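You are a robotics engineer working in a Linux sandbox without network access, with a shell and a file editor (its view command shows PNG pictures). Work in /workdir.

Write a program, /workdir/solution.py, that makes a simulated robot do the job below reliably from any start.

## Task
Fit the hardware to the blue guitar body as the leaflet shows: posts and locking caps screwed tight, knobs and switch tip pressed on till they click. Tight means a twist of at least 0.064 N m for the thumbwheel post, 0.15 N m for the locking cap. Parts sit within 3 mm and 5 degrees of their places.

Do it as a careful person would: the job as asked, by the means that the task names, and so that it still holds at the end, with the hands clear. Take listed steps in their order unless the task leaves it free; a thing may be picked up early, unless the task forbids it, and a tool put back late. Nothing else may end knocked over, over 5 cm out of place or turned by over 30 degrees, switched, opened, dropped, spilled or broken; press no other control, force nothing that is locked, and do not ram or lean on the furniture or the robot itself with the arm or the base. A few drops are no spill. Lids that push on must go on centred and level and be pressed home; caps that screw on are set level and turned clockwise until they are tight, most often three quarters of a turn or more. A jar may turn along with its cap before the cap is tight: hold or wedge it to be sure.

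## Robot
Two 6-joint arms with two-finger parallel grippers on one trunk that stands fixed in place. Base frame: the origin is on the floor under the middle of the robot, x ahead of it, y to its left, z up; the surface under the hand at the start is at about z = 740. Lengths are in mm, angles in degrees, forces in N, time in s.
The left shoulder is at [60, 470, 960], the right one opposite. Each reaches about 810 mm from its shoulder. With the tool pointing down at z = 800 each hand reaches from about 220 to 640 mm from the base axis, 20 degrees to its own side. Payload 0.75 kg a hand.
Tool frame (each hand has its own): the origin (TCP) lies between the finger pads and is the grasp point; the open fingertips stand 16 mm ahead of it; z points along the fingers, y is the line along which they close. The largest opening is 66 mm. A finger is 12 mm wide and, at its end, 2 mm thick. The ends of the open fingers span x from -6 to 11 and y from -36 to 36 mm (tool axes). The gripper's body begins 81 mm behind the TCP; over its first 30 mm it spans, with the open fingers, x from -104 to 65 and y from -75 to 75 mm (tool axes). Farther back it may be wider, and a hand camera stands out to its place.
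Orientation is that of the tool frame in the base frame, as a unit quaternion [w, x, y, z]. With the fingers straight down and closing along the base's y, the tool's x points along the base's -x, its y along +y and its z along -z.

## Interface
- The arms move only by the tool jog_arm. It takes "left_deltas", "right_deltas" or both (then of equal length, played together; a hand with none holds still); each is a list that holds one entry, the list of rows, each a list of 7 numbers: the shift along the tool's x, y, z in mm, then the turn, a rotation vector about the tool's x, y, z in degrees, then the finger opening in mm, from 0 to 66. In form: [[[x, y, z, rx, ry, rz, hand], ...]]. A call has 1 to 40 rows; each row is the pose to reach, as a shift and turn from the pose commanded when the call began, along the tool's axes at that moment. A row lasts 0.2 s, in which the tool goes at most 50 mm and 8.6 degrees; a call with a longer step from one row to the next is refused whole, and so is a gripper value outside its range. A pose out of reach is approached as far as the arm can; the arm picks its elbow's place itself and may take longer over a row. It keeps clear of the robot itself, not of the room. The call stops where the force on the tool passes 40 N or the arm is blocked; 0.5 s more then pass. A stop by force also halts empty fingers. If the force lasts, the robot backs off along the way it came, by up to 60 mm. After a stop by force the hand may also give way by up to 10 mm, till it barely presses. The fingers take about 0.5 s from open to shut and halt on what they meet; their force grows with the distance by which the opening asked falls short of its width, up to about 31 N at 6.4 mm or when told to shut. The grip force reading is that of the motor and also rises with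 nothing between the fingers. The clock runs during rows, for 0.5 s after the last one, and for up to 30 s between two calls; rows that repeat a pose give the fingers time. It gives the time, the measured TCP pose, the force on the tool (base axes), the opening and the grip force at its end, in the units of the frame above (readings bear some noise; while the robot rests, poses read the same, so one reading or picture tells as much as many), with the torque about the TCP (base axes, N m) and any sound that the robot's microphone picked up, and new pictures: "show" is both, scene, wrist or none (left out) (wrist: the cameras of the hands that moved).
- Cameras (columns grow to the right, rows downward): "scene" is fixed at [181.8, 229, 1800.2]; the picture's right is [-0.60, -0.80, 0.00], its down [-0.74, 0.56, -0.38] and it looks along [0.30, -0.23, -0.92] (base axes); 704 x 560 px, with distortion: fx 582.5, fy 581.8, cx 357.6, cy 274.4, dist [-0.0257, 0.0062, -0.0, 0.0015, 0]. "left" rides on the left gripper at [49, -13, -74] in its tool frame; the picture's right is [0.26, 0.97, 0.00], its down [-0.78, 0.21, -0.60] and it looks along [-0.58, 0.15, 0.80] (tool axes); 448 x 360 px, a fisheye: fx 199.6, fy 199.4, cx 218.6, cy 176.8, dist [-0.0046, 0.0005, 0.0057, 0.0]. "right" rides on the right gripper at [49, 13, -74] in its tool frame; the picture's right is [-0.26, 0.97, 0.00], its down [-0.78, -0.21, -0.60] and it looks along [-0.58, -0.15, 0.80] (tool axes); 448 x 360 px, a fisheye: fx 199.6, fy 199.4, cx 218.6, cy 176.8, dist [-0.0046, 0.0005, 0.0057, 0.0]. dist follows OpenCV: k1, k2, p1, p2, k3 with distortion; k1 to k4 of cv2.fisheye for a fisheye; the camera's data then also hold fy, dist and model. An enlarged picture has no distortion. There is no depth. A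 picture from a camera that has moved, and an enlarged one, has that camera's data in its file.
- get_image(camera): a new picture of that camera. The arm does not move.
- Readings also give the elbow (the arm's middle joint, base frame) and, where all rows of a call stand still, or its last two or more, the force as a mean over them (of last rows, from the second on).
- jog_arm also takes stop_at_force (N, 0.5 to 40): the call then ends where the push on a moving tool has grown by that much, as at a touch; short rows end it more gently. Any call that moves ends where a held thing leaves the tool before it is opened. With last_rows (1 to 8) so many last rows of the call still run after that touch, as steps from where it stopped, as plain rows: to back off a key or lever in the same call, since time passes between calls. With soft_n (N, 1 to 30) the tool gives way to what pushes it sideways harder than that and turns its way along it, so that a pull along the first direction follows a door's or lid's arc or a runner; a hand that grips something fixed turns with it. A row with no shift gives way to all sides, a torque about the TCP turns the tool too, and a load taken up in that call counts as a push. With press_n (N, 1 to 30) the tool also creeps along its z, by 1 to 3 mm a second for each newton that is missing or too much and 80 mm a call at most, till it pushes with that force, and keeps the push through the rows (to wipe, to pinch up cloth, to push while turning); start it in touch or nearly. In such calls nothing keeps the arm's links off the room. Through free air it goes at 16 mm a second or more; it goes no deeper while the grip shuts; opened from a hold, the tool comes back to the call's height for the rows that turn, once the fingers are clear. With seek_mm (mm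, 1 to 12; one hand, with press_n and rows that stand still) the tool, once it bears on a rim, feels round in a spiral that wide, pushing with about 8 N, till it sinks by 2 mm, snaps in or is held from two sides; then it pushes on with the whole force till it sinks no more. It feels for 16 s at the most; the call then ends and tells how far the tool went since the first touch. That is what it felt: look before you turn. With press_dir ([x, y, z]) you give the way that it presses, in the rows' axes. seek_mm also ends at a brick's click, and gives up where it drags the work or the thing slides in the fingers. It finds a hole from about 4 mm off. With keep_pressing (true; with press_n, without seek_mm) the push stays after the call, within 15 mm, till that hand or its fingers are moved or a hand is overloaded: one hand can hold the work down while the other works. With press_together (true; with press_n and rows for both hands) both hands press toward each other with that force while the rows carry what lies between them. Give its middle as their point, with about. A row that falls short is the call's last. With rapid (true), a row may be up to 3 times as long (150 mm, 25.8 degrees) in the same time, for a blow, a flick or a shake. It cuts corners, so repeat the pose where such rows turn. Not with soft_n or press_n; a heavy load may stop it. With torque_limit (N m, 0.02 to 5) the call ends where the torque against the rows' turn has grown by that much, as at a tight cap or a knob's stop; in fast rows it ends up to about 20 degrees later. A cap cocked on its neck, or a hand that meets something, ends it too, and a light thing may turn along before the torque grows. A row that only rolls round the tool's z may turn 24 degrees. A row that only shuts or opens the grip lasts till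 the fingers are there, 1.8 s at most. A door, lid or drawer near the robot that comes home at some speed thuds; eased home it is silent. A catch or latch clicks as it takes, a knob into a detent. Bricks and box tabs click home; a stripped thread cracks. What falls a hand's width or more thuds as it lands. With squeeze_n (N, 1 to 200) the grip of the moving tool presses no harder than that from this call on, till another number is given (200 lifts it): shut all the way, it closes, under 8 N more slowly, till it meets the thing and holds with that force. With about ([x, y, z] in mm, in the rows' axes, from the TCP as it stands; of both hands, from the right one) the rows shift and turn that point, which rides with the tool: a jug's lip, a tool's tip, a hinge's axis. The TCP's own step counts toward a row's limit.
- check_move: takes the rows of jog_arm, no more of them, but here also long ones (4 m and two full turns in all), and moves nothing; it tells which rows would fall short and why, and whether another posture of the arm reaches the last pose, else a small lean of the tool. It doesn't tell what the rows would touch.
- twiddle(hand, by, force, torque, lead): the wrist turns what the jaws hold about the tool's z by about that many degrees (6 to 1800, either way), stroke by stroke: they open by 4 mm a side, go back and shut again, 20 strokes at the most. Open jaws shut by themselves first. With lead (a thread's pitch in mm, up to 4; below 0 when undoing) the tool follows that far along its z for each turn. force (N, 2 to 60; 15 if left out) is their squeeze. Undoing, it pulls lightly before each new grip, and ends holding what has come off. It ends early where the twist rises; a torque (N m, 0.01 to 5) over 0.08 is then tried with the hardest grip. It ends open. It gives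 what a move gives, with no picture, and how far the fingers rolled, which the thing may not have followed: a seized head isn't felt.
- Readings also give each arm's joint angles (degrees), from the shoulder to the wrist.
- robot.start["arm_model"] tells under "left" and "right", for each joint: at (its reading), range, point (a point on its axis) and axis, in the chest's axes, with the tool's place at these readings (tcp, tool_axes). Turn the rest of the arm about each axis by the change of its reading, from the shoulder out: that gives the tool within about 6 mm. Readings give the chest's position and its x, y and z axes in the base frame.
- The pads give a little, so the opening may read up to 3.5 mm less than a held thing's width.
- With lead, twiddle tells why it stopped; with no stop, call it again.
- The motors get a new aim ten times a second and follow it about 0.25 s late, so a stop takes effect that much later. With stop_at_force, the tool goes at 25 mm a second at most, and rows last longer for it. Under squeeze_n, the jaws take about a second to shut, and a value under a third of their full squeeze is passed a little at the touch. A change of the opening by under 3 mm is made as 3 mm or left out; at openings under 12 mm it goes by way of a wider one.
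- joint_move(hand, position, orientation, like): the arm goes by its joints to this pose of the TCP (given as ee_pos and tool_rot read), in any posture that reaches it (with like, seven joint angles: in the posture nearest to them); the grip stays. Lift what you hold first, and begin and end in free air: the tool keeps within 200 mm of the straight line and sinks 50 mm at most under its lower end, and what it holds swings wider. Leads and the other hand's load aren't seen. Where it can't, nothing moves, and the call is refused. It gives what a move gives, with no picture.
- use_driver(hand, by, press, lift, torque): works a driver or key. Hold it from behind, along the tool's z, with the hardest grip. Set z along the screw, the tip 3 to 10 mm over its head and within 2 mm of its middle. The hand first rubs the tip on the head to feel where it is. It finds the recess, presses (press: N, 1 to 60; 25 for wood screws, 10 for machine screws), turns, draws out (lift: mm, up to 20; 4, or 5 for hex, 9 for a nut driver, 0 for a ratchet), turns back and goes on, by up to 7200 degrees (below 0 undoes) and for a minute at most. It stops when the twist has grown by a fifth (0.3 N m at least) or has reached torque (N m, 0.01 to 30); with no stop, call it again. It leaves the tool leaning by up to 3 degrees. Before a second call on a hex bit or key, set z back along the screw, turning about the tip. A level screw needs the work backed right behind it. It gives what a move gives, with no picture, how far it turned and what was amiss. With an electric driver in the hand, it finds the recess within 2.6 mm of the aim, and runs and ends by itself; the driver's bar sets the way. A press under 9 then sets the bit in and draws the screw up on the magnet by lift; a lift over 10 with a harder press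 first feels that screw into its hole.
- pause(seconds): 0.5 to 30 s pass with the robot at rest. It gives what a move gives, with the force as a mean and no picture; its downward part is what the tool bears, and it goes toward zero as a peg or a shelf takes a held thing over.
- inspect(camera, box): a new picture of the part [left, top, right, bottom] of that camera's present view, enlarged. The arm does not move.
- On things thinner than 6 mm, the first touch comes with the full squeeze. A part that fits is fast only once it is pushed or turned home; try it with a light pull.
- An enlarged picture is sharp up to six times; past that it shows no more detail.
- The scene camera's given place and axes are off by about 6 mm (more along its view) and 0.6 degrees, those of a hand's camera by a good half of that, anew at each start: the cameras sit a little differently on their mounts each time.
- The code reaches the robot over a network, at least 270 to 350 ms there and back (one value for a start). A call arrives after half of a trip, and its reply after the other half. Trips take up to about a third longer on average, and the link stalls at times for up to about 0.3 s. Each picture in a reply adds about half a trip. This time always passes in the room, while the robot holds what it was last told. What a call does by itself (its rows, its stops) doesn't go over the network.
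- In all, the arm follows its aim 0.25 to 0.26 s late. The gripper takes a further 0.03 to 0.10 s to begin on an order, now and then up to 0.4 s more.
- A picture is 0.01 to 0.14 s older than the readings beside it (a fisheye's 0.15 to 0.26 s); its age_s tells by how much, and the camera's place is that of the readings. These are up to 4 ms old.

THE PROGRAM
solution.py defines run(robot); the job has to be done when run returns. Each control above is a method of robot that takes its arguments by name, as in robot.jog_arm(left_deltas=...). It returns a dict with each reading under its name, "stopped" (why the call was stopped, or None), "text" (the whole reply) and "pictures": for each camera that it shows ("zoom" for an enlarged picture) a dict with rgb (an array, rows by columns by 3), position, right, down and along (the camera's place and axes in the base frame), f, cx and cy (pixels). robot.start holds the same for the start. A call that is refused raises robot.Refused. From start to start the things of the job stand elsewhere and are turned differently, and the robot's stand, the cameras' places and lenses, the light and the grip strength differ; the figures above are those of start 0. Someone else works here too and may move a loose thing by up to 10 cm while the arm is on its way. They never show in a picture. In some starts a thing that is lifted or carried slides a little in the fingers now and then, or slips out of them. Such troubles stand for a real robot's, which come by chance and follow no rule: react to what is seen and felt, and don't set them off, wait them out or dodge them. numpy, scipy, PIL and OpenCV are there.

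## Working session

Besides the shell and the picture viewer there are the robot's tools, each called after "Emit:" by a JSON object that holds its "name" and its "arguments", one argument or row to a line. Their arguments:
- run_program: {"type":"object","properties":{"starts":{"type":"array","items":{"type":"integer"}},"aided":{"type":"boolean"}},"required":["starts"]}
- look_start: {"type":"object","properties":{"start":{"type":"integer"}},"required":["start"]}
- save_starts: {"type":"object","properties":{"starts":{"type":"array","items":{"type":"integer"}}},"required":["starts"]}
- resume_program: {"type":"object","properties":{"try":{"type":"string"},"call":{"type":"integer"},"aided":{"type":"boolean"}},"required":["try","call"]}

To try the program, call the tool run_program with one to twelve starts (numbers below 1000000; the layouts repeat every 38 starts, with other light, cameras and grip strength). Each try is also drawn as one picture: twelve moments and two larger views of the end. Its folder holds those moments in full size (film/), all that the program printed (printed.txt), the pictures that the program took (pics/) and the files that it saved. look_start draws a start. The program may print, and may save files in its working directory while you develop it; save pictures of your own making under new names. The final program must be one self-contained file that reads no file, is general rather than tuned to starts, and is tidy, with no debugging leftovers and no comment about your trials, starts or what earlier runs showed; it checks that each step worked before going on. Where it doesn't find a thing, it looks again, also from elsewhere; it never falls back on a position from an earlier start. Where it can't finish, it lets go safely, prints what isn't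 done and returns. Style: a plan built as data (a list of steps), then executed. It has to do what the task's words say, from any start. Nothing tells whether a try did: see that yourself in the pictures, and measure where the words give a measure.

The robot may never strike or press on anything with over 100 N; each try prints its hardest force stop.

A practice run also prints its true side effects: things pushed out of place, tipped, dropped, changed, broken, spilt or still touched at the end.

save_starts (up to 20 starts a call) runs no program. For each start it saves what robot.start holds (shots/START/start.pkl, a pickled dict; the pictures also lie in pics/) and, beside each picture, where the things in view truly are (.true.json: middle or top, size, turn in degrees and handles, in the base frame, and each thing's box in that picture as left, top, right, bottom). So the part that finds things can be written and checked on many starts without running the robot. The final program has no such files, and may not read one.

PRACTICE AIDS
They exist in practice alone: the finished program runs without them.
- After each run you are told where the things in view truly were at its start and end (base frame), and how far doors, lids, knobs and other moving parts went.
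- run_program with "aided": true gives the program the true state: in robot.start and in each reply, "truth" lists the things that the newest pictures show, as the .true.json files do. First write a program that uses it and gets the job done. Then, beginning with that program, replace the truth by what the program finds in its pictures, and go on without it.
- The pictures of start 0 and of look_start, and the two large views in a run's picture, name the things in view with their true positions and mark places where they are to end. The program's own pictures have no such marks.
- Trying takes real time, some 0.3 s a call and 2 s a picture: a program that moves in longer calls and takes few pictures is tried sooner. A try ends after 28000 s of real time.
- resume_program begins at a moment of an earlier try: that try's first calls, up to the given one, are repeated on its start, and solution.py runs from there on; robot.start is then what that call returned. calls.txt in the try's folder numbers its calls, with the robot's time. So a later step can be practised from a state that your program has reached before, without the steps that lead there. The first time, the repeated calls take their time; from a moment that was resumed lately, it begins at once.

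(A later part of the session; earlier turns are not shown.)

```bash
cd /workdir; cat s/i_plan.py s/j_look.py
```

```text
# ------------------------------------------------------------------ planning

Grasps = namedtuple('Grasps', 'tools widths costs')          # tool poses in the part's frame
Transfer = namedtuple('Transfer', 'hand grasp width opening source target final')
GAP = 3.0            # between a part and each open finger
SET_DOWN_COST = 4.0
SKEWS = list(itertools.product((0, 10, -10, 20, -20, 30, -30), (0, 8, -8, 16, -16)))


@functools.cache
def grasps_of(kind):
    """Every way to pinch a part, with a cost that grows as the pads cover less of it."""
    tools, widths, costs = [], [], []
    for axis, width, half, low, high, offset in kind.grips:
        along, middle = np.cross(axis, Z), axis * offset + Z * (low + high) / 2
        face = np.array([a * along + z * Z for a in np.arange(-half, half + 0.1) if abs(a) < 12
                         for z in np.arange(low + 0.25, high, 0.5)])
        covers = []
        for lean, side in itertools.product(np.arange(0, 360, 7.5), (1, -1)):
            ahead = turn(axis * lean) @ -Z
            rotation = np.c_[np.cross(side * axis, ahead), side * axis, ahead]
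            for depth, shift in itertools.product((-3, -1.5, 0, 1.5, 3, 5), (-2, 0, 2)):
                tips = middle + depth * ahead + shift * rotation[:, 0]
                across, behind = abs((tips - face) @ rotation[:, 0]), (tips - face) @ ahead
                cover = (ramp(behind, 0.3, 2.5) * ramp(behind, 14, 6) * ramp(across, 6.5, 3)).sum()
                tools.append(pose(tips - rotation @ PINCH, rotation))
                covers.append(cover * (1 - 0.03 * abs(shift)))
        widths += [width] * len(covers)
        costs += [2 * (1 - cover / max(covers)) + (offset != 0) if cover > 0.3 * max(covers) else np.inf for cover in covers]
    good = np.isfinite(costs)
    return Grasps(np.array(tools)[good], np.array(widths)[good], np.array(costs)[good])


def alike(kind, place):
    """The poses in which a part lies just as it does in this one."""
    if kind.round and abs(place[2, 2]) > np.cos(np.radians(35)):
        return [place @ pose(rotation=turn(Z * angle)) for angle in range(0, 360, 15)]
    if kind.round:
        side = unit(np.cross(Z, place[:3, 2]))
        place = pose(place[:3, 3], np.c_[np.cross(side, place[:3, 2]), side, place[:3, 2]])
    return [place, place @ pose(rotation=turn(Z * 180))]


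def nearest_alike(kind, place, other):
    """Of the poses in which a part looks the same, the one nearest to another."""
    relative = place[:3, :3].T @ other[:3, :3]
    angle = np.degrees(np.arctan2(relative[1, 0] - relative[0, 1], relative[0, 0] + relative[1, 1]))
    return place @ pose(rotation=turn(Z * (angle if kind.round else 180 * round(angle / 180))))


class Station:
    """A place where a part lies or could be put, and what each hand's grasps cost there.

    skews: turns by which the fingers may meet the part askew; it gives way as they shut.
    watched: whether the hand's camera needs a good view of it.
    """

    def __init__(self, kind, place, hands, grasps, toll=0.0, skews=((0, 0),), watched=False):
        middle = apply(place, kind.middle)
        self.places = np.array([pose(middle, turn(Z * yaw) @ turn(other[:3, 0] * roll)) @ pose(-middle) @ other
                                for other in alike(kind, place) for yaw, roll in skews])
        self.grasps, self.checked, self.gap = grasps, False, GAP + 6 * (len(skews) > 1)
        tools = self.places[:, None] @ grasps.tools
        lean = np.degrees(np.arccos(np.clip(-tools[..., 2, 2], -1, 1)))
        self.usable = (lean < 60) & (abs(tools[..., 2, 1]) < 0.5)
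        self.tools = tools[self.usable]
        self.costs = np.full((len(hands), *lean.shape), np.inf)
        for costs, hand in zip(self.costs, hands):
            joints, strain = hand.model.strain(self.tools)
            twist = np.nan_to_num(abs(joints[:, [3, 5]])).sum(axis=1)
            slant = np.degrees(np.arccos(unit((self.tools @ hand.model.mount)[:, :3, 3] - place[:3, 3])[:, 2]))
            costs[self.usable] = (toll + strain + (lean[self.usable] / 60) ** 2 + twist / 600
                                  + (0.3 + 1.2 * watched) * ramp(slant, 45, 80))
        self.costs += np.resize(np.abs(skews) @ [1 / 15, 1 / 6], len(self.places))[:, None]

    def check(self, obstacles):
        """Add what the surroundings cost. This is slow, so it is done only for promising stations."""
        widths = np.broadcast_to(self.grasps.widths, self.usable.shape)[self.usable]
        reached, added = np.isfinite(self.costs[:, self.usable]).any(axis=0), np.zeros(len(widths))
        for width in set(widths):
            chosen = np.flatnonzero(reached & (widths == width))
            for batch in np.array_split(chosen, len(chosen) // 1000 + 1):
                added[batch] = obstacles.tightness(self.tools[batch], min(width + 2 * self.gap, 66))
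        self.costs[:, self.usable] += added
        self.checked = True
        return self

    def best_place(self, hand_number=0, grasp_number=0):
        return self.places[self.costs[hand_number, :, grasp_number].argmin()]


def resting_stations(kind, obstacles, hands, grasps):
    """Roomy places to set a part down, on the mat or the body: handy ones for each hand, and some for all."""
    grid = np.mgrid[-170:170:8, -430:430:8].reshape(2, -1).T
    stations = []
    for level, toll in ((MAT, 0), (0, 1.5)):
        room = Relief(cv2.distanceTransform((abs(obstacles.relief.heights - level) < 0.01).astype(np.uint8), cv2.DIST_L2, 3))
        points = grid[room.at(grid) > 10]
        ranges = np.array([norm(points - hand.model.shoulder[:2, 3], axis=1) for hand in hands])
        for rest in kind.steady_rests:
            for heading in kind.headings(rest, 30):
                outline = apply(kind.resting(rest, heading, np.zeros(2), 0), kind.shape.points[::7])[:, :2]
                spare = room.at(points[:, None] + outline).min(axis=1)
                for reach in [*abs(ranges - 420)] * (level == MAT) + [ranges.max(axis=0)] * 2:
                    costs = np.where(spare > 5, reach / 50 + 4 * ramp(spare, 45, 5), np.inf)
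                    if np.isfinite(costs).any():
                        best = costs.argmin()
                        stations.append(Station(kind, kind.resting(rest, heading, points[best], level), hands, grasps,
                                                toll / 2 + ramp(spare[best], 30, 5)))
                        spare[norm(points - points[best], axis=1) < 50] = 0
    return stations


def cheapest_route(stations):
    """The stations on the cheapest way from the first to the second, and the first leg's hand and grasp."""
    costs = np.array([(station.costs.min(axis=1) + station.grasps.costs / 2).ravel() for station in stations])
    remaining, following = np.full(len(stations), np.inf), np.ones(len(stations), int)
    remaining[1] = 0
    for _ in range(5):
        onward = costs + remaining[:, None]
        onward[0] = np.inf
        totals = costs + onward.min(axis=0)
        choices = totals.argmin(axis=1)
        remaining, following = totals.min(axis=1) + SET_DOWN_COST, onward.argmin(axis=0)[choices]
        remaining[1] = 0
    if not np.isfinite(remaining[0]):
        return [], None
    route = [following[0]]
    while route[-1] != 1 and len(route) < 6:
        route.append(following[route[-1]])
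    return [stations[index] for index in route], divmod(choices[0], len(stations[0].grasps.costs))


def plan(part, goal, hands, obstacles):
    """The first of the cheapest run of transfers that takes a part to its goal, by way of set-downs if need be."""
    kind, grasps = part.kind, grasps_of(part.kind)
    source = Station(kind, part.pose, hands, grasps).check(obstacles)
    if np.isinf(source.costs.min()):
        source = Station(kind, part.pose, hands, grasps, skews=SKEWS).check(obstacles)
    target = Station(kind, goal, hands, grasps, watched=True).check(obstacles)
    stations = [source, target]
    direct = source.costs.min(axis=1) + target.costs.min(axis=1) + grasps.costs
    if direct.min() > source.costs.min() + target.costs.min() + SET_DOWN_COST:
        stations += resting_stations(kind, obstacles, hands, grasps)
    route, leg = cheapest_route(stations)
    while unchecked := [station for station in route if not station.checked]:
        for station in unchecked:
            station.check(obstacles)
        route, leg = cheapest_route(stations)
    if not route:
        raise Trouble(f'no grasp takes the {kind.name} to its place')
    width = grasps.widths[leg[1]]
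    return Transfer(hands[leg[0]], grasps.tools[leg[1]], width, min(width + 2 * source.gap, 66),
                    source.best_place(*leg), route[0].best_place(*leg), route[0] is target)


def best_stroke(kind, place, hands, obstacles):
    """A hand, and the tool poses along which it turns a round part clockwise about its axis the farthest."""
    _, width, _, low, high, _ = kind.grips[0]
    leans = np.arange(-45, 46, 5)
    grasps = np.array([pose((4 * sine, 0, low + (high - low) / 4 + 5 * abs(sine)), pointing(0, lean)) @ pose(-PINCH)
                       for lean, sine in zip(leans, np.sin(np.radians(leans)))])
    tools = place @ np.array([pose(rotation=turn(-Z * angle)) for angle in range(0, 360, 5)]) @ grasps[:, None]
    roomy, choices = obstacles.tightness(tools, width + 2 * GAP) < 6, []
    for hand in hands:
        joints, strain = hand.model.strain(tools)
        onward = roomy & np.isfinite(strain) & (abs(np.roll(joints, -1, axis=1) - joints) < 20).all(axis=2)
        lengths = np.zeros(onward.shape, int)
        for _ in range(37):
            lengths = onward * (1 + np.roll(lengths, -1, axis=1))
        scores = np.log(lengths + 0.1) - (leans[:, None] / 55) ** 2
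        grasp, first = np.unravel_index(scores.argmax(), scores.shape)
        choices.append((scores.max(), hand, np.roll(tools[grasp], -first, axis=0)[:lengths[grasp, first]]))
    _, hand, stroke = max(choices, key=lambda choice: choice[0])
    if len(stroke) < 5:
        raise Trouble('no hand can turn it')
    return hand, stroke


# ------------------------------------------------------------------- looking

SIGHT = unit((-0.15, 0, 1))        # a line of sight that passes the fingers, in the tool's frame
STANCES = np.array([pointing(heading, lean) for heading in range(0, 360, 15) for lean in range(-42, 60, 10)])
CALIBRATION_POSES = [(60, 150, 0, 0), (70, 95, 80, 10), (20, 110, 150, -25), (90, 135, -75, 15), (30, 95, -140, -30),
                     (150, 110, 0, 35), (120, 185, 0, -20), (10, 85, 20, 40)]     # back, up, heading, lean
SURVEY_POINTS = [(x, y, MAT) for y in (335, -345) for x in (-115, 25, 165)]
BODY_POINTS = [(0, 110, 0), (0, -100, 0), (-150, 0, MAT), (170, 0, MAT)]
NO_LOAD = np.zeros((0, 3))


class Lookout:
    """Moves the hands about the bench and looks at it."""

    def __init__(self, robot):
        self.bench, self.hands = Bench(), [Hand(robot, side) for side in SIDES]
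        self.bench.platform = 190 + self.hands[0].model.shoulder[0, 3] - 60
        self.out, self.looks = list(self.hands), []

    def park(self, hand):
        self.out.remove(hand)
        self.carry(hand, hand.model.shoulder @ Hand.HOME)

    def travel(self, hand, tool, load=NO_LOAD, **options):
        """Take a hand to a pose. The other hand withdraws first."""
        for other in [other for other in self.out if other is not hand]:
            self.park(other)
        self.out = [hand]
        return self.carry(hand, tool, load, **options)

    def carry(self, hand, tool, load=NO_LOAD, **options):
        """Move on the lowest level at which the gripper and its load pass over everything."""
        obstacles, start, goal = self.bench.obstacles(), hand.tool, hand.within_reach(tool)
        opening = max(hand.width, options.get('opening', 0))
        for level in np.r_[-100, np.arange(-20, 260, 20)]:
            ends = [hand.within_reach(raised(end, max(level - end[2, 3], 0))) for end in (start, tool)]
            between = np.linspace(*ends, int(abs(ends[1] - ends[0]).max() / 1.5) + 2) + hand.model.bend(goal)
            tools = hand.model.shoulder @ np.array([forward(joints) for joints in between])
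            away = np.min([norm(tools[:, :2, 3] - end[:2, 3], axis=1) + 60 * norm(tools[:, :3, :2] - end[:3, :2], axis=(1, 2))
                           for end in (start, tool)], axis=0) > 6
            if obstacles.passable(tools[away], opening, load).all():
                break
        return hand.move(*[joints for joints, end in zip(ends, (start, tool)) if level > end[2, 3]], goal, **options)

    def prepare(self):
        """Calibrate both hands, find the leaflet and take stock of the parts."""
        left, right = self.hands
        views = self.calibrate(right)
        left.model.errors[left.model.SHIFT] = right.model.errors[right.model.SHIFT]
        views += self.calibrate(left)
        self.bench.platform = 130 + left.model.shoulder[0, 3]
        leaflet, score = find_leaflet(views)
        if score > 0.6:
            self.bench.leaflet, self.bench.leaflet_width = leaflet, 1
        for point in SURVEY_POINTS:
            self.survey(np.array(point, float))

    def calibrate(self, hand):
        """Learn where the hand truly is from pictures of the body and of its own fingers."""
        model, views = hand.model, []
        for back, height, heading, lean in CALIBRATION_POSES:
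            outward = unit(-model.shoulder[:3, 3] * [1, 1, 0])
            tool = pose(Z * height - outward * back, pointing(bearing(outward) - heading * SIDES[hand.side], lean))
            joints = hand.within_reach(tool)
            if (joints < JOINT_RANGE[0]).any() or (joints > JOINT_RANGE[1]).any():
                continue
            self.travel(hand, tool, show='wrist', opening=66)
            view, place = hand.view_of(hand.reply['pictures'][hand.side], []), np.eye(4)
            if len(views) < 3:
                view.use(blueness(view.rgb) * 100)
                place = fit([view], BODY, find_body(view)[0], [30, 30, 10, 5, 5, 5], 30).pose
                view.use(view.rgb)
            found = fit([view], BODY, place, [30, 30, 10, 5, 5, 5], 8)
            if found.score > 0.45 and found.seen > 25:
                model.note(view.joints, inverse(view.camera) @ found.pose, model.weigh(found, view.eye, model.PLAY))
                model.solve()
                views.append(view)
        if len(views) < 5:
            raise Trouble(f'the {hand.side} camera does not find the guitar body')
        self.find_fingers(hand)
        for view in views:
            view.camera, view.screens = model.camera(view.joints), [(gripper_shape(66), model.tool(view.joints), 3)]
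        hand.tint = tint_of(views)
        for view in views:
            view.tint = hand.tint
        return views

    def find_fingers(self, hand):
        hand.grip(24)
        view = hand.zoom(apply(hand.tool, ball(PINCH - 8 * Z, 24)))
        view.camera, view.screens = hand.model.mount, []
        spread = np.diag([0.1, 0.1, 0.6, 0.15, 0.15, 0.4]) ** 2
        spread[:3, :3] += hand.model.covariance[hand.model.MOUNT, hand.model.MOUNT][:3, :3]
        found = fit([view], fingertips(hand.width), np.eye(4), 4 * spread, 20)
        if found.score > 0.4:
            play = np.r_[0.1, 0.1, 0.6, 0.3, 0.3, 0.5]
            hand.model.note(None, inverse(view.camera) @ found.pose, hand.model.weigh(found, view.eye, play))
            hand.model.solve()

    def look_at(self, point, distance, slant):
        """Bring a hand to where it sees a point, from another direction than in earlier looks."""
        obstacles, choices, sights = self.bench.obstacles(), [], STANCES @ SIGHT
        stale = sum(4 * ramp(norm(sights - sight, axis=1), 0.7, 0.2) for at, sight in self.looks if norm(at - point) < 60)
        for hand, further in itertools.product(self.hands, (1, 1.3, 1.7)):
            tools, eyes = np.tile(np.eye(4), (len(STANCES), 1, 1)), point - distance * further * sights
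            tools[:, :3, :3], tools[:, :3, 3] = STANCES, eyes - STANCES @ hand.model.mount[:3, 3]
            joints, costs = hand.model.strain(tools)
            costs += (abs(np.degrees(np.arccos(-sights[:, 2])) - slant) / 20 + 4 * (further - 1) + 2 * (hand not in self.out)
                      + np.nan_to_num(abs(joints - hand.joints)).max(axis=1) / 60 + 5 * ~obstacles.in_sight(eyes, point))
            costs = np.where(obstacles.passable(tools, 66), costs + stale, np.inf)
            choices.append((costs.min(), len(choices), hand, tools[costs.argmin()]))
        cost, _, hand, tool = min(choices)
        if np.isinf(cost):
            raise Trouble('no camera can get near')
        self.travel(hand, tool, opening=66)
        self.looks.append((point, tool[:3, :3] @ SIGHT))
        return hand

    def picture(self, hand, point, radius):
        """A classified view of a point's surroundings from where the hand is."""
        view = hand.zoom(ball(point, radius), [(LEAFLET_SHAPE, self.bench.leaflet, 8)])
        classify(view, self.bench.solids())
        return view

    def survey(self, point):
        """Look over the surroundings of a point, and take note of the parts that were not known."""
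        hand = self.look_at(point, 250, 22)
        wide, tried = self.picture(hand, point, 135), []
        self.bench.loose += find_parts([wide], large=True)
        while spots := [spot for pixel, size, _, whole in patches(wide) for spot in [wide.on_level(pixel, MAT + 5)]
                        if (whole or size < 30) and size < 60 and all(norm(spot - other) > 15 for other in tried)
                        and angle_between(wide.eye - spot, Z) < 50]:
            tried.append(spots[0])
            self.bench.loose += find_parts([self.picture(hand, spots[0], 40), wide], large=False)

    def look_again(self, hand, part):
        """Bring what is known of a loose part up to date. Gives it as it lies now, if it is there, and the view."""
        self.bench.forget(part)
        view = self.picture(hand, middle_of(part), part.kind.radius + 18)
        matches = [search(kind, [view], view.project(middle_of(part)), 10) for kind in KINDS
                   if kind is part.kind or (kind.paint[0][0] == part.kind.paint[0][0] and 0.5 < kind.radius / part.kind.radius < 2)]
        best = max(matches + [refine(part.kind, part.pose, [view])], key=lambda found: found.score)
        if best.score < 0.4:
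            return None, view
        self.bench.loose.append(best)
        return (best if best.kind is part.kind else None), view

    def loose_parts(self, kind, near=None):
        """The loose parts of a kind. If none is known, look for one: first near a point, then everywhere."""
        points = [] if near is None else [near] * 2
        for point in points + (SURVEY_POINTS + BODY_POINTS) * 2:
            if parts := [part for part in self.bench.loose if part.kind is kind]:
                return parts
            self.survey(np.array(point, float))
        raise Trouble(f'no {kind.name} is to be seen')
```

```bash
cd /workdir; cat s/k_work.py exp/rec.py exp/x1.py rp.py h1.py build.py
```

```text
# ------------------------------------------------------------------- fitting

class Fitter(Lookout):
    """Takes parts from the bench to their places."""

    def __init__(self, robot):
        super().__init__(robot)
        self.last_seen = None

    def carry_out(self, step):
        for _ in range(ATTEMPTS):
            parts = self.loose_parts(step.kind, self.last_seen)
            part = min(parts, key=lambda part: norm(middle_of(part) - step.place[:3, 3]))
            self.last_seen = middle_of(part)
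            try:
                transfer = plan(part, step.place, self.hands, self.bench.obstacles(part))
                held = self.pick(part, transfer)
                if transfer.final and self.put_on(transfer.hand, held, step):
                    return
                self.set_down(transfer.hand, step.kind, held, transfer.target)
            except Trouble as trouble:
                print(f'{step.name}: {trouble}')
        raise Trouble('it did not work out')

    def pick(self, part, transfer):
        """Take a part up. Gives its pose in the tool's frame."""
        hand, kind, tool = transfer.hand, part.kind, transfer.source @ transfer.grasp
        away = unit(Z - tool[2, 1] * tool[:3, 1])
        self.travel(hand, pose(away * 28) @ tool, opening=max(transfer.opening, 36))
        found, view = self.look_again(hand, part)
        if found is None:
            raise Trouble('it is not where it was')
        place = nearest_alike(kind, found.pose, part.pose)
        if angle_between(place[:3, 2], part.pose[:3, 2]) > 8 or norm(change_to(place, part.pose)[3:]) > 10:
            raise Trouble('it lies otherwise than it seemed')
        place = fit([view], kind.shape, place, [2, 2, 1, 0.5, 0.5, 3], 5).pose
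        tool = place @ inverse(part.pose) @ tool
        hand.move(*hand.line_to(pose(away * 14) @ tool), opening=transfer.opening)
        hand.move(*hand.line_to(tool), speed=0.4)
        hand.settle(tool)
        hand.grip(0, squeeze_n=SQUEEZE)
        self.bench.forget(found)
        held = pose((apply(inverse(hand.tool), apply(tool, PINCH)) - PINCH) * [1, 0, 1]) @ inverse(transfer.grasp)
        missed = abs(hand.width - transfer.width + 1) > 4
        if missed:
            hand.grip(transfer.opening)
        if not hand.move(*hand.line_to(raised(hand.tool, 25)), speed=0.6) or missed:
            raise Trouble('the fingers did not get hold of it')
        return self.measure(hand, kind, held, [1.5, 0.2, 1, 2, 4, 2])

    def measure(self, hand, kind, held, deviations):
        """Where a part sits in the fingers, from a picture."""
        view = hand.zoom(ball(apply(hand.tool @ held, kind.middle), kind.radius + 6))
        place = view.tool @ held
        found = fit([view], kind.shape, place, spread_about(view.tool @ pose(PINCH), place, deviations),
                    2.5 * scale_at(view, place[:3, 3]))
        return inverse(view.tool) @ found.pose

    def load_of(self, kind, held):
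        return apply(held, kind.shape.points[::12])

    def facing(self, hand, kind, held, place):
        """Of the poses in which a held part lies as in this one, the easiest for the hand; None if there is none."""
        grasp = Grasps(inverse(held)[None], np.array([hand.width + 1]), np.zeros(1))
        station = Station(kind, place, [hand], grasp, watched=True).check(self.bench.obstacles())
        return station.best_place() if np.isfinite(station.costs.min()) else None

    def set_down(self, hand, kind, held, place):
        tool = place @ inverse(held)
        if not self.travel(hand, raised(tool, 14), self.load_of(kind, held)):
            raise Trouble('it slipped out')
        hand.move(*hand.line_to(raised(tool, 2)), speed=0.4)
        hand.sink(hand.tool[2, 3] - tool[2, 3] + 2.5, held[:3, 3])
        place = hand.tool @ held
        self.let_go(hand)
        self.look_again(hand, Found(kind, place, 1, True))

    def let_go(self, hand, height=28):
        hand.grip(hand.width + 1 + 2 * GAP)
        tool = hand.tool
        hand.move(*hand.line_to(pose(unit(Z - tool[2, 1] * tool[:3, 1]) * height) @ tool), speed=0.6)

    def sight_place(self, hand, step, screens):
        """How the step's place is shifted as the hand's camera sees it, which makes up for the arm's errors."""
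        shape, nominal = step.mate
        view = hand.zoom(ball(step.place[:3, 3] * [1, 1, 0], 75), screens + self.bench.screens())
        body = fit([view], LANDMARKS, np.eye(4), spread_about(pose(view.eye), np.eye(4), [1, 1, 1, 0.2, 0.2, 0.2]), 7).pose
        view = hand.zoom(apply(nominal, shape.points * 1.3), screens + self.bench.screens(shape))
        found = fit([view], shape, body @ nominal, [0.5, 0.5, 0.15, 0.1, 0.1, 0.5], 1.2 * scale_at(view, nominal[:3, 3]))
        return found.pose @ inverse(nominal)

    def put_on(self, hand, held, step):
        """Take a held part to its place and fasten it. Tells whether the grasp allows that."""
        kind, place = step.kind, self.facing(hand, step.kind, held, step.place)
        if place is None:
            return False
        if not self.travel(hand, raised(place, step.depth + 14) @ inverse(held), self.load_of(kind, held)):
            raise Trouble('it slipped out')
        held = self.measure(hand, kind, held, [1, 0.1, 0.5, 0.5, 2, 0.5])
        shift = self.sight_place(hand, step, [(kind.screen, hand.tool @ held, 1)])
        held = self.insert(hand, held, step, shift @ place)
        step.finish(self, hand, held, step, shift)
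        self.bench.fitted.append(Found(kind, raised(step.place, -step.travel), 1, True))
        return True

    def insert(self, hand, held, step, place):
        """Lower a part onto its mate. If it lands on the rim, a picture in touch tells the way."""
        mouth, kind = raised(place, step.depth), step.kind
        tolerances = step.play, 1.2, min(60 * step.play / kind.radius, 1.5)
        hand.move(*hand.line_to(pose(-3 * hand.dip(held[:3, 3])) @ mouth @ inverse(held)), speed=0.4)
        for _ in range(6):
            point = held[:3, 3]
            hand.settle(pose(-2.5 * hand.dip(point)) @ mouth @ inverse(held), point, tolerances)
            hand.sink(apply(hand.tool, point)[2] - mouth[2, 3] + 4, point)
            if apply(hand.tool, point)[2] < mouth[2, 3] - 2:
                break
            held = self.measure_in_touch(hand, kind, held, mouth[2, 3])
            hand.sink(-2.5, point)
        else:
            raise Trouble('it does not go in')
        while (left := (hand.tool @ held)[2, 3] - place[2, 3]) > 0.5:
            hand.move(*hand.line_to(raised(hand.tool, -min(left + 2, 7))), speed=0.3, free=False)
            if (hand.tool @ held)[2, 3] - place[2, 3] > left - 1:
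                break
        return held

    def measure_in_touch(self, hand, kind, held, level):
        """Where a part sits in the fingers while its underside rests on a level, which settles its distance."""
        view = hand.zoom(ball(apply(hand.tool @ held, kind.middle), kind.radius + 6))
        place = slid(view.tool @ held, view, level - (view.tool @ held)[2, 3])
        found = fit([view], kind.shape, place, [1, 1, 0.1, 1.5, 1.5, 1.5], 1.5 * scale_at(view, place[:3, 3]))
        return inverse(view.tool) @ found.pose

    def lay(self, hand, held, step, shift):
        self.let_go(hand)

    def press(self, hand, held, step, shift):
        for force in range(8, 36, 4):
            hand.push(-Z * force, held[:3, 3])
            if 'click' in hand.reply['text']:
                break
        hand.move(hand.joints, free=False)
        self.let_go(hand)

    def screw(self, hand, held, step, shift):
        self.let_go(hand, 8)
        width = step.kind.grips[0][1]
        other, tools = best_stroke(step.kind, shift @ raised(step.place, -step.travel), [hand], self.bench.obstacles())
        self.travel(hand, raised(tools[0], 12), opening=width + 2 * GAP)
        for _ in range(int(900 / (5 * len(tools))) + 1):
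            hand.move(*hand.line_to(tools[0]), speed=0.4)
            hand.settle(tools[0], within=(1, 0.7, 3))
            hand.grip(0, squeeze_n=12)
            hand.move(*map(hand.model.joints, tools[1:]), free=False, relax=False)
            hand.grip(width + 2 * GAP)
            hand.move(*[hand.within_reach(raised(tool, 4)) for tool in tools[::-1]])
        self.let_go(hand)


# ------------------------------------------------------------------- the plan

Step = namedtuple('Step', 'name kind place depth travel play mate finish')
ATTEMPTS, SQUEEZE = 8, 200


def steps(kind, places, mouth, seat, home, play, mate, finish, mate_at=None, mate_level=0):
    return [Step(f'{kind.name} at {at[0]:g}, {at[1]:g}', kind, pose((*at, seat)), mouth - seat, seat - home, play,
                 (mate, pose((*(mate_at or at), mate_level))), finish) for at in places]


PAIR = [(43, 0), (-43, 0)]
PLAN = [
    *steps(BLACK_PICKUP, CAVITIES[:1], 0, -17, -17, 0.3, CAVITY, Fitter.lay),
    *steps(CREAM_PICKUP, CAVITIES[1:], 0, -17, -17, 0.3, CAVITY, Fitter.lay),
    *steps(RING, CAVITIES[:1], 9, 0, 0, 0.3, BLACK_PICKUP.shape, Fitter.lay, mate_level=-17),
    *steps(RING, CAVITIES[1:], 9, 0, 0, 0.3, CREAM_PICKUP.shape, Fitter.lay, mate_level=-17),
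    *steps(POST, BUSHINGS, 0.15, -9, -9.6, 0.3, BUSHING, Fitter.screw),
    *steps(BRIDGE, [(0, 44)], 17.5, 5.8, 5.8, 0.3, joined((POST.shape, -9.6, PAIR)), Fitter.lay),
    *steps(SADDLE, [(x, 44) for x in POCKETS[::-1]], 17.5, 13, 13, 0.2, BRIDGE.shape, Fitter.lay, (0, 44), 5.8),
    *steps(TAILPIECE, [(0, 92)], 22.6, 2, 2, 0.4, joined((STUD, 0, PAIR)), Fitter.lay),
    *steps(CAP, STUDS, 22.6, 15.5, 14.8, 0.3, STUD, Fitter.screw),
    *steps(KNOB, POTS, 15.4, 5, 3, 0.4, POT, Fitter.press),
    *steps(TIP, [SWITCH], 15, 7, 5, 0.3, LEVER, Fitter.press),
]


def run(robot):
    fitter = Fitter(robot)
    fitter.prepare()
    for step in PLAN:
        fitter.carry_out(step)
import pickle, time, os, sys, traceback
np.set_printoptions(precision=2, suppress=True, linewidth=200)
class Rec:
    n = 0; t = 0.0; truth = None
    def __init__(s, robot, first=0):
        s.robot = robot; s.start = robot.start; s.Refused = robot.Refused; Rec.n = first
        s.f = open('calls.pkl', 'wb') if not getattr(robot, 'replay', 0) else None
        s.keep('start', {}, robot.start)
    def keep(s, name, k, r):
        Rec.t = r.get('time', Rec.t); Rec.truth = r.get('truth', Rec.truth)
        if s.f:
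            r = dict(r); r['pictures'] = {c: {**p, 'rgb': None} for c, p in r.get('pictures', {}).items()}
            pickle.dump((Rec.n, name, k, r), s.f); s.f.flush()
    def __getattr__(s, name):
        def call(**k):
            r = getattr(s.robot, name)(**k); Rec.n += 1; s.keep(name, k, r)
            if r.get('stopped'): say('STOPPED', r['stopped'])
            for line in r.get('text', '').splitlines():
                if 'sound' in line or 'heard' in line or 'click' in line: say('SOUND', line)
            return r
        return call
def say(*a):
    with open('dev.txt', 'a') as f: print('[%d %.0f]' % (Rec.n, Rec.t), *a, file=f)
def which(robot):
    for s in range(20):
        st = pickle.load(open(f'/workdir/shots/{s}/start.pkl', 'rb'))
        if np.allclose(st['pictures']['scene']['position'], robot.start['pictures']['scene']['position'], atol=.5): return s
class _P(pickle.Pickler):
    def persistent_id(s, o):
        if isinstance(o, Rec): return 'robot'
        if isinstance(o, (type, Kind, Shape)):
            for k, v in globals().items():
                if v is o: return k
def checkpoint(fitter, tag):
    with open(f'state_{Rec.n}_{tag}.pkl', 'wb') as f: _P(f).dump(fitter)
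def restore(path, robot):
    class U(pickle.Unpickler):
        def persistent_load(s, k): return robot if k == 'robot' else globals()[k]
    return U(open(path, 'rb')).load()
def brief(p): return '%s %s t%.0f h%.0f sc%.2f' % (p.kind.name, middle_of(p).round(1), angle_between(p.pose[:3, 2], Z), bearing(p.pose[:3, 0 if abs(p.pose[2, 2]) > .9 else 2]), p.score)
def wrap(owner, name, after=None, before=None):
    space = owner if isinstance(owner, dict) else None
    f = space[name] if space else getattr(owner, name)
    def g(*a, **k):
        b = before(*a, **k) if before else None
        r = f(*a, **k)
        if after: after(r, b, *a, **k)
        return r
    space.__setitem__(name, g) if space else setattr(owner, name, g)
G = globals(); LAST = {}
wrap(G, 'fit', lambda r, b, *a, **k: LAST.update(fit=r, views=a[0]))
wrap(G, 'find_parts', lambda r, b, *a, **k: [say('  found', brief(p)) for p in r])
wrap(G, 'find_leaflet', lambda r, b, *a: say('leaflet', r[0][:2, 3], bearing(r[0][:, 0]).round(), round(r[1], 2)))
def lean(T): return '%.0f' % (angle_between(T[:3, 2], -Z) * np.sign(T[2, 0] * -1 + 1e-9))
wrap(G, 'plan', lambda r, b, p, *a: say('plan', brief(p), r.hand.side, 'final' if r.final else 'via %s' % brief(p._replace(pose=r.target)), 'lean', lean(r.source @ r.grasp), lean(r.target @ r.grasp), 'tips', apply(r.grasp, PINCH), 'open', r.opening))
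wrap(G, 'best_stroke', lambda r, b, *a: say('stroke', r[0].side, 5 * len(r[1]) - 5, 'lean', lean(r[1][0]), 'tips', apply(r[1][0], PINCH)))
wrap(Lookout, 'calibrate', lambda r, b, s, h: say('calibrated', h.side, len(r), h.model.errors, 'tint %.2f' % h.tint))
wrap(Lookout, 'look_again', lambda r, b, s, h, p: say('  again', brief(r[0]) if r[0] else None, middle_of(r[0]) - middle_of(p) if r[0] else ''))
for _n in ('measure', 'measure_in_touch'):
    wrap(Fitter, _n, lambda r, b, s, h, k, held, d, n=_n: say(' ', n, change_to(r, held), 'sc %.2f' % LAST['fit'].score, 'y %.2f' % apply(r, k.middle)[1], 'w', h.width))
wrap(Fitter, 'sight_place', lambda r, b, s, h, st, sc: say('  sight', change_to(r @ st.place, st.place), 'sc %.2f seen %.0f' % (LAST['fit'].score, LAST['fit'].seen)))
wrap(Hand, 'settle', lambda r, b, h, T, point=PINCH, *a, **k: say('  settle', b[0], '->', apply(h.tool, point) - apply(T, point), change_to(h.tool, T)[3:], Rec.n - b[1], 'calls'), lambda h, T, point=PINCH, *a, **k: (apply(h.tool, point) - apply(T, point), Rec.n))
wrap(Hand, 'sink', lambda r, b, h, d, p: say('  sink %.1f' % d, b, '->', apply(h.tool, p), 'F', h.reply[h.side + '_ft_force']), lambda h, d, p: apply(h.tool, p))
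wrap(Fitter, 'insert', lambda r, b, s, h, held, st, place: say('  inserted', change_to(h.tool @ r, place), 'z %.1f' % (h.tool @ r)[2, 3]))
def truths(name=None):
    return [(t['name'], t['centre'], t.get('tilt'), t.get('yaw')) for t in (Rec.truth or []) if name is None or name in t['name']]
JOBS = {0: [0, 2, 1], 1: [4], 5: [13, 14], 7: [16, 19], 11: [0, 2], 14: [16, 19], 16: [4], 18: [13, 14]}
def _push(r, b, h, F, p): say('  push', F, apply(h.tool, p), 'F', h.reply[h.side + '_ft_force'], h.reply.get(h.side + '_mean force'), 'lag', h.aim - h.joints)
wrap(Hand, 'push', _push)
def _move(r, b, h, *w, **k):
    if k.get('relax') is False:
        say('  turned lag', h.aim - h.joints, 'T', h.reply[h.side + '_ft_torque'], 'F', h.reply[h.side + '_ft_force'], 'w', h.width, apply(h.tool, PINCH))
        h.zoom(ball(apply(h.tool, PINCH), 22)); say('    ', [t for t in truths() if 'post' in t[0] or 'cap' in t[0]])
wrap(Hand, 'move', _move)
wrap(Hand, 'sink', lambda r, b, h, d, p: h.zoom(ball(apply(h.tool, p), 30)))
wrap(Fitter, 'let_go', lambda r, b, s, h, *a: (h.zoom(ball(apply(h.tool, PINCH) - 20 * Z, 45)), say('  let go', truths())))
def run(robot):
    s = which(robot); robot = Rec(robot); t0 = time.process_time()
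    try:
        fitter = Fitter(robot); fitter.prepare(); say('cpu', time.process_time() - t0)
        for k in JOBS[s]:
            checkpoint(fitter, k); step = PLAN[k]; say('STEP', step.name)
            if step.finish is Fitter.lay or 1: step = step._replace()
            fitter.carry_out(step)
    except Exception: say(traceback.format_exc()); print(traceback.format_exc()[-300:])
    say('cpu', time.process_time() - t0)
"""replay: python3 rp.py RUN_start [exp...]; keeps FITS (call, views, shape, start, result)"""
import sys,os,pickle,glob,json
from PIL import Image
import numpy as np
def calls(run):
    f=open(f'/workdir/runs/{run}/calls.pkl','rb'); L=[]
    while True:
        try: L.append(pickle.load(f))
        except EOFError: return L
def filled(run,c):
    n,name,k,r=c; r=dict(r); r['pictures']={cam:{**p,'rgb':np.array(Image.open(f'/workdir/runs/{run}/pics/{n:03d}_{cam}.png').convert('RGB'))} for cam,p in r['pictures'].items()}; return r
class End(BaseException): pass
class Replay:
    replay=1
    class Refused(Exception): pass
    def __init__(s,run,first=0,last=None):
        s.run=run; s.L={c[0]:c for c in calls(run)}; s.i=first; s.last=last or max(s.L); s.start=filled(run,s.L[first])
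    def __getattr__(s,name):
        def call(**k):
            s.i+=1
            if s.i>s.last: raise End()
            c=s.L[s.i]
            if c[1]!=name: print('DIVERGED at',s.i,c[1],name); raise End()
            return filled(s.run,c)
        return call
def program(run,src=None):
    g={'__name__':'prog'}; exec(compile(open(src or f'/workdir/runs/{run}/solution.py').read(),'solution.py','exec'),g); return g
def trace(run,last=None,src=None,quiet=True):
    """replay a run; returns globals and the list of all fits and views"""
    g=program(run,src); R=Replay(run,0,last); FITS=[]; VIEWS={}
    os.makedirs('/tmp/rp',exist_ok=True); os.chdir('/tmp/rp')
    g['say']=(lambda *a:None) if quiet else (lambda *a:print(R.i,*a))
    g['wrap'](g,'fit',lambda r,b,*a,**k:FITS.append((R.i,sys._getframe(3).f_code.co_name,a,r)))
    g['wrap'](g['Hand'],'view_of',lambda r,b,h,*a:(VIEWS.__setitem__(R.i,r),setattr(r,'side',h.side),setattr(r,'n',R.i)))
    try: g['run'](R)
    except End: pass
    os.chdir('/workdir'); return g,FITS,VIEWS
from d import *
import rp
g,F,V=rp.trace('008_start14',114); ims=[]
for n,who,a,r in F:
    if who in('measure','sight_place','pick','measure_in_touch'): ims.append(draw(a[0][0],[(a[1],r.pose)],f'{n} {who} {r.score:.2f}'))
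for n in (85,98,110,114): ims.append(draw(V[n],[],str(n)))
save('a',tile(ims,4))
import sys,glob
t=''.join(open(f).read() for f in sorted(glob.glob('/workdir/s/*.py')))
for a in sys.argv[1:]: t+='\n\n'+open(f'/workdir/exp/{a}.py').read()
open('/workdir/solution.py','w').write(t); compile(t,'solution.py','exec'); print(len(t.splitlines()),'lines')
```

```bash
cd /workdir; ls -la runs/008_start14 runs/007_start0 runs/006_start0; ls runs/008_start14/pics | head -20; cat d.py; cat runs/008_start14/dev.txt | tail -60
```

```text
runs/006_start0:
total 3748
drwxr-xr-x  4 agent agent    4096 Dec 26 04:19 .
drwxr-xr-x 25 agent agent    4096 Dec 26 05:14 ..
-rw-r--r--  1 agent agent    1919 Jan  1  1970 calls.txt
drwxr-xr-x  2 agent agent    4096 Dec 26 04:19 film
-rw-r--r--  1 agent agent 1099302 Jan  1  1970 film.png
-rw-r--r--  1 agent agent 2707056 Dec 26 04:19 log.pkl
drwxr-xr-x  2 agent agent    4096 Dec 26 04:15 pics
-rw-r--r--  1 agent agent       0 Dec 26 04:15 printed.txt
-rw-r--r--  1 agent agent    7346 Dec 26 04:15 solution.py

runs/007_start0:
total 3796
drwxr-xr-x  4 agent agent    4096 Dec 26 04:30 .
drwxr-xr-x 25 agent agent    4096 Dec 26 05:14 ..
-rw-r--r--  1 agent agent    2533 Jan  1  1970 calls.txt
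drwxr-xr-x  2 agent agent    4096 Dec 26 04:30 film
-rw-r--r--  1 agent agent 1026817 Jan  1  1970 film.png
-rw-r--r--  1 agent agent 2821462 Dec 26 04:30 log.pkl
drwxr-xr-x  2 agent agent    4096 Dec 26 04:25 pics
-rw-r--r--  1 agent agent       8 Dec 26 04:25 printed.txt
-rw-r--r--  1 agent agent   10071 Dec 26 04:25 solution.py

runs/008_start14:
total 18420
drwxr-xr-x  4 agent agent    4096 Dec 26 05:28 .
drwxr-xr-x 25 agent agent    4096 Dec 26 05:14 ..
-rw-r--r--  1 agent agent    5026 Jan  1  1970 calls.txt
-rw-r--r--  1 agent agent    6892 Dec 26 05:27 dev.txt
drwxr-xr-x  2 agent agent    4096 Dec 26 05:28 film
-rw-r--r--  1 agent agent 1227171 Jan  1  1970 film.png
drwxr-xr-x  2 agent agent   16384 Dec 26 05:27 pics
-rw-r--r--  1 agent agent     348 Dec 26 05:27 printed.txt
-rw-r--r--  1 agent agent   94025 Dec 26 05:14 solution.py
-rw-r--r--  1 agent agent 8744053 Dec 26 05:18 state_67_16.pkl
-rw-r--r--  1 agent agent 8744085 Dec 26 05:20 state_98_19.pkl
000_left.json
000_left.png
000_right.json
000_right.png
000_scene.json
000_scene.png
005_right.json
005_right.png
006_right.json
006_right.png
008_right.json
008_right.png
009_right.json
009_right.png
011_right.json
011_right.png
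012_right.json
012_right.png
014_right.json
014_right.png
import sys,pickle,json,os,glob,time
from PIL import Image
for _f in sorted(glob.glob('/workdir/s/*.py')): exec(compile(open(_f).read(),_f,'exec'))
np.set_printoptions(precision=2,suppress=True,linewidth=200)
def save(name,im): Image.fromarray(np.clip(im,0,255).astype(np.uint8)).save('/workdir/pics/'+name+'.png')
def tile(ims,n):
    h=max(i.shape[0] for i in ims); w=max(i.shape[1] for i in ims)
    W=np.zeros((h*((len(ims)+n-1)//n),w*n,3),np.uint8)
    for k,i in enumerate(ims):
        if i.ndim==2: i=np.dstack([i]*3)
        W[k//n*h:k//n*h+i.shape[0],k%n*w:k%n*w+i.shape[1]]=np.clip(i,0,255)
    return W
def draw(v,items,text='',k=1,crop=None):
    im=cv2.resize(v.rgb,None,fx=k,fy=k,interpolation=cv2.INTER_CUBIC).copy()
    for i,(sh,T) in enumerate(items):
        e=v.edges_of(sh,T)
        for u in e.pixels: 
            a=np.round((u+.5)*k-.5).astype(int); im[a[1],a[0]]=[(0,255,0),(255,0,255),(0,255,255),(255,255,0)][i%4]
    if crop is not None:
        c,r=crop; c=np.clip((np.array(c)*k).astype(int),r,np.array(im.shape[1::-1])-r); im=im[c[1]-r:c[1]+r,c[0]-r:c[0]+r].copy()
    cv2.putText(im,text,(3,14),0,.45,(0,0,0),3); cv2.putText(im,text,(3,14),0,.45,(255,255,255),1); return im
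def ortho(v,z,x0,x1,y0,y1,s):
    A,B=np.meshgrid(np.arange(x1,x0,-s),np.arange(y1,y0,-s),indexing='ij')
    return cv2.remap(v.rgb,v.project(np.stack([A,B,np.full_like(A,z,float)],-1)).astype(np.float32),None,cv2.INTER_LINEAR)
OFF={0:(0,0),1:(50,0),2:(50,-100),3:(50,-100),4:(100,0),5:(50,0),6:(100,-150),7:(50,0),8:(0,-100),9:(50,-100),10:(50,-50),11:(50,0),12:(100,0),13:(0,-100),14:(0,0),15:(0,-50),16:(0,0),17:(50,-50),18:(0,0),19:(100,-50)}
from scipy.spatial import cKDTree
def tune(build,p0,sd,groups,reaches=(8,6,4,3,3,3),quiet=False):
    """groups: list of dict(views=[(view,key)], pose, cov, exp); build(p,key)->Shape"""
    p=np.array(p0,float); n=len(p); sd=np.broadcast_to(sd,n)
    for reach in reaches:
        keys={k for g in groups for v,k in g['views']}
        S={k:build(p,k) for k in keys}; SP={k:[build(p+.02*np.eye(n)[j],k) for j in range(n)] for k in keys}
        H=np.diag(1/sd**2); b=(p0-p)/sd**2; subs=[]; sc=[]
        for g in groups:
            T=g['pose']; Js=[];ws=[];rs=[]
            for v,k in g['views']:
                e=v.edges_of(S[k],T)
                if not len(e.points): continue
                off,st=v.edges_near(e,reach); sg=reach/3.2; m=st*np.exp(-.5*(off/sg)**2); w=m.sum(1)/(m.sum(1)+.15)*e.weights/sg**2; r=(m*off).sum(1)/(m.sum(1)+1e-9)
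                sc.append(np.average(m.max(1),weights=e.weights))
                J=np.zeros((len(r),n))
                for j in range(n):
                    e2=v.edges_of(SP[k][j],T); dd,i=cKDTree(np.c_[e2.points,abs(e2.normals)*3]).query(np.c_[e.points,abs(e.normals)*3])
                    J[:,j]=np.clip(((e2.pixels[i]-e.pixels)*e.normals).sum(1)/.02,-60,60)*(dd<3)*(abs((e2.normals[i]*e.normals).sum(1))>.98)
                    J[abs(J[:,j])>4*norm(e.slopes,axis=1),j]=0
                Js.append(np.c_[J,e.slopes,np.radians(np.cross(e.points-T[:3,3],e.slopes)),e.outward]); ws.append(w); rs.append(r)
            J=np.vstack(Js); w=np.concatenate(ws)/4; r=np.concatenate(rs)
            A=J.T@(J*w[:,None]); c=J.T@(w*r); P=np.eye(7)/.25**2; cov=np.array(g['cov'],float); P[:6,:6]=np.linalg.inv(np.diag(cov**2) if cov.ndim==1 else cov)
            A[n:,n:]+=P; c[n:]+=P@np.r_[change_to(g['exp'],T),0]
            H+=A[:n,:n]-A[:n,n:]@np.linalg.solve(A[n:,n:],A[n:,:n]); b+=c[:n]-A[:n,n:]@np.linalg.solve(A[n:,n:],c[n:]); subs.append((A,c))
        x=np.linalg.solve(H,b); p+=x
        for g,(A,c) in zip(groups,subs):
            y=np.linalg.solve(A[n:,n:],c[n:]-A[n:,:n]@x); g['pose']=moved(g['pose'],y[:6]); g['bloom']=y[6]
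    if not quiet: print('p',p,'\n  sd',np.sqrt(np.diag(np.linalg.inv(H))),'score',np.mean(sc).round(2))
    return p
[38 120]   found knob [-108.5 -270.1  -36.7] t0 h-1 sc0.76
[38 120]   found switch tip [ -45.9 -284.2  -39.4] t85 h-88 sc0.74
[40 120]   found thumbwheel post [ -29.7 -345.4  -33. ] t90 h-42 sc0.48
[43 120]   found knob [-112.9 -449.7  -45.5] t0 h-3 sc0.62
[45 131]   found tailpiece [ 131.6 -352.5  -44.4] t10 h18 sc0.85
[45 131]   found tailpiece [ 131.6 -352.5  -44.4] t10 h18 sc0.56
[45 131]   found tailpiece [ 131.6 -352.5  -44.4] t10 h18 sc0.56
[46 131]   found knob [ 126.9 -283.6  -36.5] t0 h1 sc0.74
[46 131]   found thumbwheel post [ 175.8 -256.3  -42.2] t90 h-179 sc0.47
[47 131]   found locking cap [  44.7 -298.1  -38.9] t1 h1 sc0.67
[67 146] cpu 34.982590393
[67 146] STEP knob at -92, 18
[67 146] plan knob [-108.5 -270.1  -36.7] t0 h-1 sc0.76 right final lean -0 0 tips [0.  0.  4.5] open 30.4
[69 162]   again knob [-108.7 -266.4  -36.2] t0 h0 sc0.69 [-0.18  3.76  0.49]
[71 167]   settle [-0.26  0.55 -0.51] -> [-0.26  0.55 -0.51] [0.03 0.09 0.28] 0 calls
[74 170]   measure [-0.14 -0.24  0.    0.66 -0.03 -3.61] sc 0.48 y 0.35 w 22.6
[76 174]   measure [-0.2  -0.07  0.17  0.21 -0.65 -0.27] sc 0.45 y 0.31 w 22.6
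[78 174]   sight [ 0.1   0.84 -0.11  0.04  0.06 -0.01] sc 0.70 seen 8
[83 184]   settle [ 0.17 -1.21  2.35] -> [ 0.44 -0.09 -1.25] [ 0.53 -0.1   0.16] 4 calls
[84 186]   sink 5.3 [-91.13  19.31  16.54] -> [-92.03  17.3   13.07] F [-1.8, -3.0, -0.4]
[87 190]   inserted [ 0.4  -0.06 -0.37  0.53 -0.1   0.12] z 4.5
[88 192]   push [-0. -0. -8.] [-91.74  18.77   2.73] F [0.6, 2.1, 11.1] [1.11, 2.87, 11.58] lag [-0.06  0.29  0.54 -0.27  0.09  0.08]
[89 194] SOUND heard: snap
[89 194]   push [ -0.  -0. -12.] [-91.5   18.95   1.79] F [-0.1, 2.0, 16.2] [0.98, 2.19, 15.45] lag [-0.07  1.1   0.36 -0.22  0.55 -0.14]
[90 196]   push [ -0.  -0. -16.] [-91.57  19.12   1.7 ] F [2.6, 4.0, 21.4] [1.9, 4.21, 21.17] lag [-0.11  1.43  1.11 -0.18 -0.   -0.13]
[91 198]   push [ -0.  -0. -20.] [-91.54  19.19   1.51] F [2.8, 6.0, 25.5] [2.89, 6.09, 26.64] lag [-0.11  1.96  1.29 -0.12  0.09 -0.21]
[92 200]   push [ -0.  -0. -24.] [-91.75  18.72  -0.39] F [-0.2, 1.5, 24.5] [0.23, 1.33, 23.75] lag [ 0.02  2.36  1.42 -0.34  0.23 -0.13]
[93 202]   push [ -0.  -0. -28.] [-92.19  18.32  -4.71] F [1.7, 2.0, 25.8] [1.23, 3.12, 25.65] lag [-0.    2.75  1.41 -0.36  0.68 -0.3 ]
[94 203]   push [ -0.  -0. -32.] [-92.47  18.43  -5.11] F [2.8, 5.3, 37.5] [3.01, 5.71, 35.97] lag [-0.02  3.35  2.24 -0.38 -0.04  0.07]
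[98 209]   let go [('black humbucker pickup', [635.0, 275.0, 759.0], 9, 103.0), ('pickup ring', [382.0, 392.0, 752.0], 0, 85.0), ('cream humbucker pickup', [522.0, 255.0, 762.0], 0, -14.0), ('pickup ring', [422.0, 280.0, 752.0], 0, -90.0), ('guitar bridge', [310.0, -354.0, 755.0], 0, -162.0), ('brass saddle', [348.0, 283.0, 756.0], 0, 150.0), ('brass saddle', [607.0, 376.0, 756.0], 0, 93.0), ('brass saddle', [389.0, 237.0, 756.0], 0, 99.0), ('brass saddle', [558.0, 356.0, 756.0], 0, -82.0), ('brass saddle', [347.0, 237.0, 756.0], 0, -142.0), ('brass saddle', [405.0, 322.0, 756.0], 0, 145.0), ('tailpiece', [573.0, -359.0, 755.0], 0, 109.0), ('thumbwheel post', [414.0, -347.0, 760.0], 90, 48.0), ('locking cap', [488.0, -300.0, 755.0], 0, 52.0), ('thumbwheel post', [621.0, -258.0, 751.0], 90, 2.0), ('locking cap', [532.0, -425.0, 755.0], 0, 8.0)]
[98 209] STEP switch tip at 78, -144
[98 209] plan switch tip [ -45.9 -284.2  -39.4] t85 h-88 sc0.74 right final lean 25 -60 tips [-1.6   0.    6.77] open 16.0
[100 213]   again switch tip [ -46.3 -282.2  -39.5] t84 h-89 sc0.82 [-0.44  1.97 -0.07]
[103 220]   settle [-0.66 -0.05  0.45] -> [0.53 0.46 0.62] [ 0.02 -0.11 -0.37] 1 calls
[106 223]   measure [ 0.56 -0.13 -0.72 -0.32 -3.76  0.71] sc 0.05 y 0.45 w 8.2
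[109 234]   sink 7.9 [  78.46 -142.55   12.46] -> [  78.28 -142.37   10.34] F [-0.6, -0.1, 3.7]
[113 238]   let go [('black humbucker pickup', [635.0, 275.0, 759.0], 9, 103.0), ('pickup ring', [382.0, 392.0, 752.0], 0, 85.0), ('cream humbucker pickup', [522.0, 255.0, 762.0], 0, -14.0), ('pickup ring', [422.0, 280.0, 752.0], 0, -90.0), ('guitar bridge', [310.0, -354.0, 755.0], 0, -162.0), ('brass saddle', [348.0, 283.0, 756.0], 0, 150.0), ('brass saddle', [607.0, 376.0, 756.0], 0, 93.0), ('brass saddle', [389.0, 237.0, 756.0], 0, 99.0), ('brass saddle', [558.0, 356.0, 756.0], 0, -82.0), ('brass saddle', [347.0, 237.0, 756.0], 0, -142.0), ('brass saddle', [405.0, 322.0, 756.0], 0, 145.0), ('tailpiece', [573.0, -359.0, 755.0], 0, 109.0), ('thumbwheel post', [414.0, -347.0, 760.0], 90, 48.0), ('locking cap', [488.0, -300.0, 755.0], 0, 52.0), ('thumbwheel post', [621.0, -258.0, 751.0], 90, 2.0), ('locking cap', [532.0, -425.0, 755.0], 0, 8.0)]
[114 238]   again None 
[130 263]   found pickup ring [-20.  287.4 -40.6] t0 h0 sc0.78
[130 263]   found pickup ring [-20.  287.4 -40.6] t0 h0 sc0.59
[130 263]   found pickup ring [-20.  287.4 -40.6] t0 h0 sc0.59
[133 269]   found pickup ring [-61.  399.6 -40.6] t0 h175 sc0.79
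[153 312]   found tailpiece [ 130.6 -352.1  -40.8] t6 h18 sc0.48
[154 312]   found locking cap [  89.5 -417.8  -38.3] t1 h-1 sc0.71
[171 333]   found switch tip [  85.6 -146.7    9.2] t1 h-1 sc0.56
[172 333] plan switch tip [  85.6 -146.7    9.2] t1 h-1 sc0.56 right final lean 8 8 tips [-0.65  0.    5.04] open 16.0
[174 345]   again None 
[199 385]   found locking cap [  49.  -293.1  -38. ] t0 h1 sc0.47
[202 392]   found tailpiece [ 138.7 -355.9  -42.7] t21 h20 sc0.48
[258 488] Traceback (most recent call last):
  File "solution.py", line 1756, in run
    fitter.carry_out(step)
    ~~~~~~~~~~~~~~~~^^^^^^
  File "solution.py", line 1489, in carry_out
    parts = self.loose_parts(step.kind, self.last_seen)
  File "solution.py", line 1475, in loose_parts
    raise Trouble(f'no {kind.name} is to be seen')
<run_path>.Trouble: no switch tip is to be seen

[258 488] cpu 116.865017793
```

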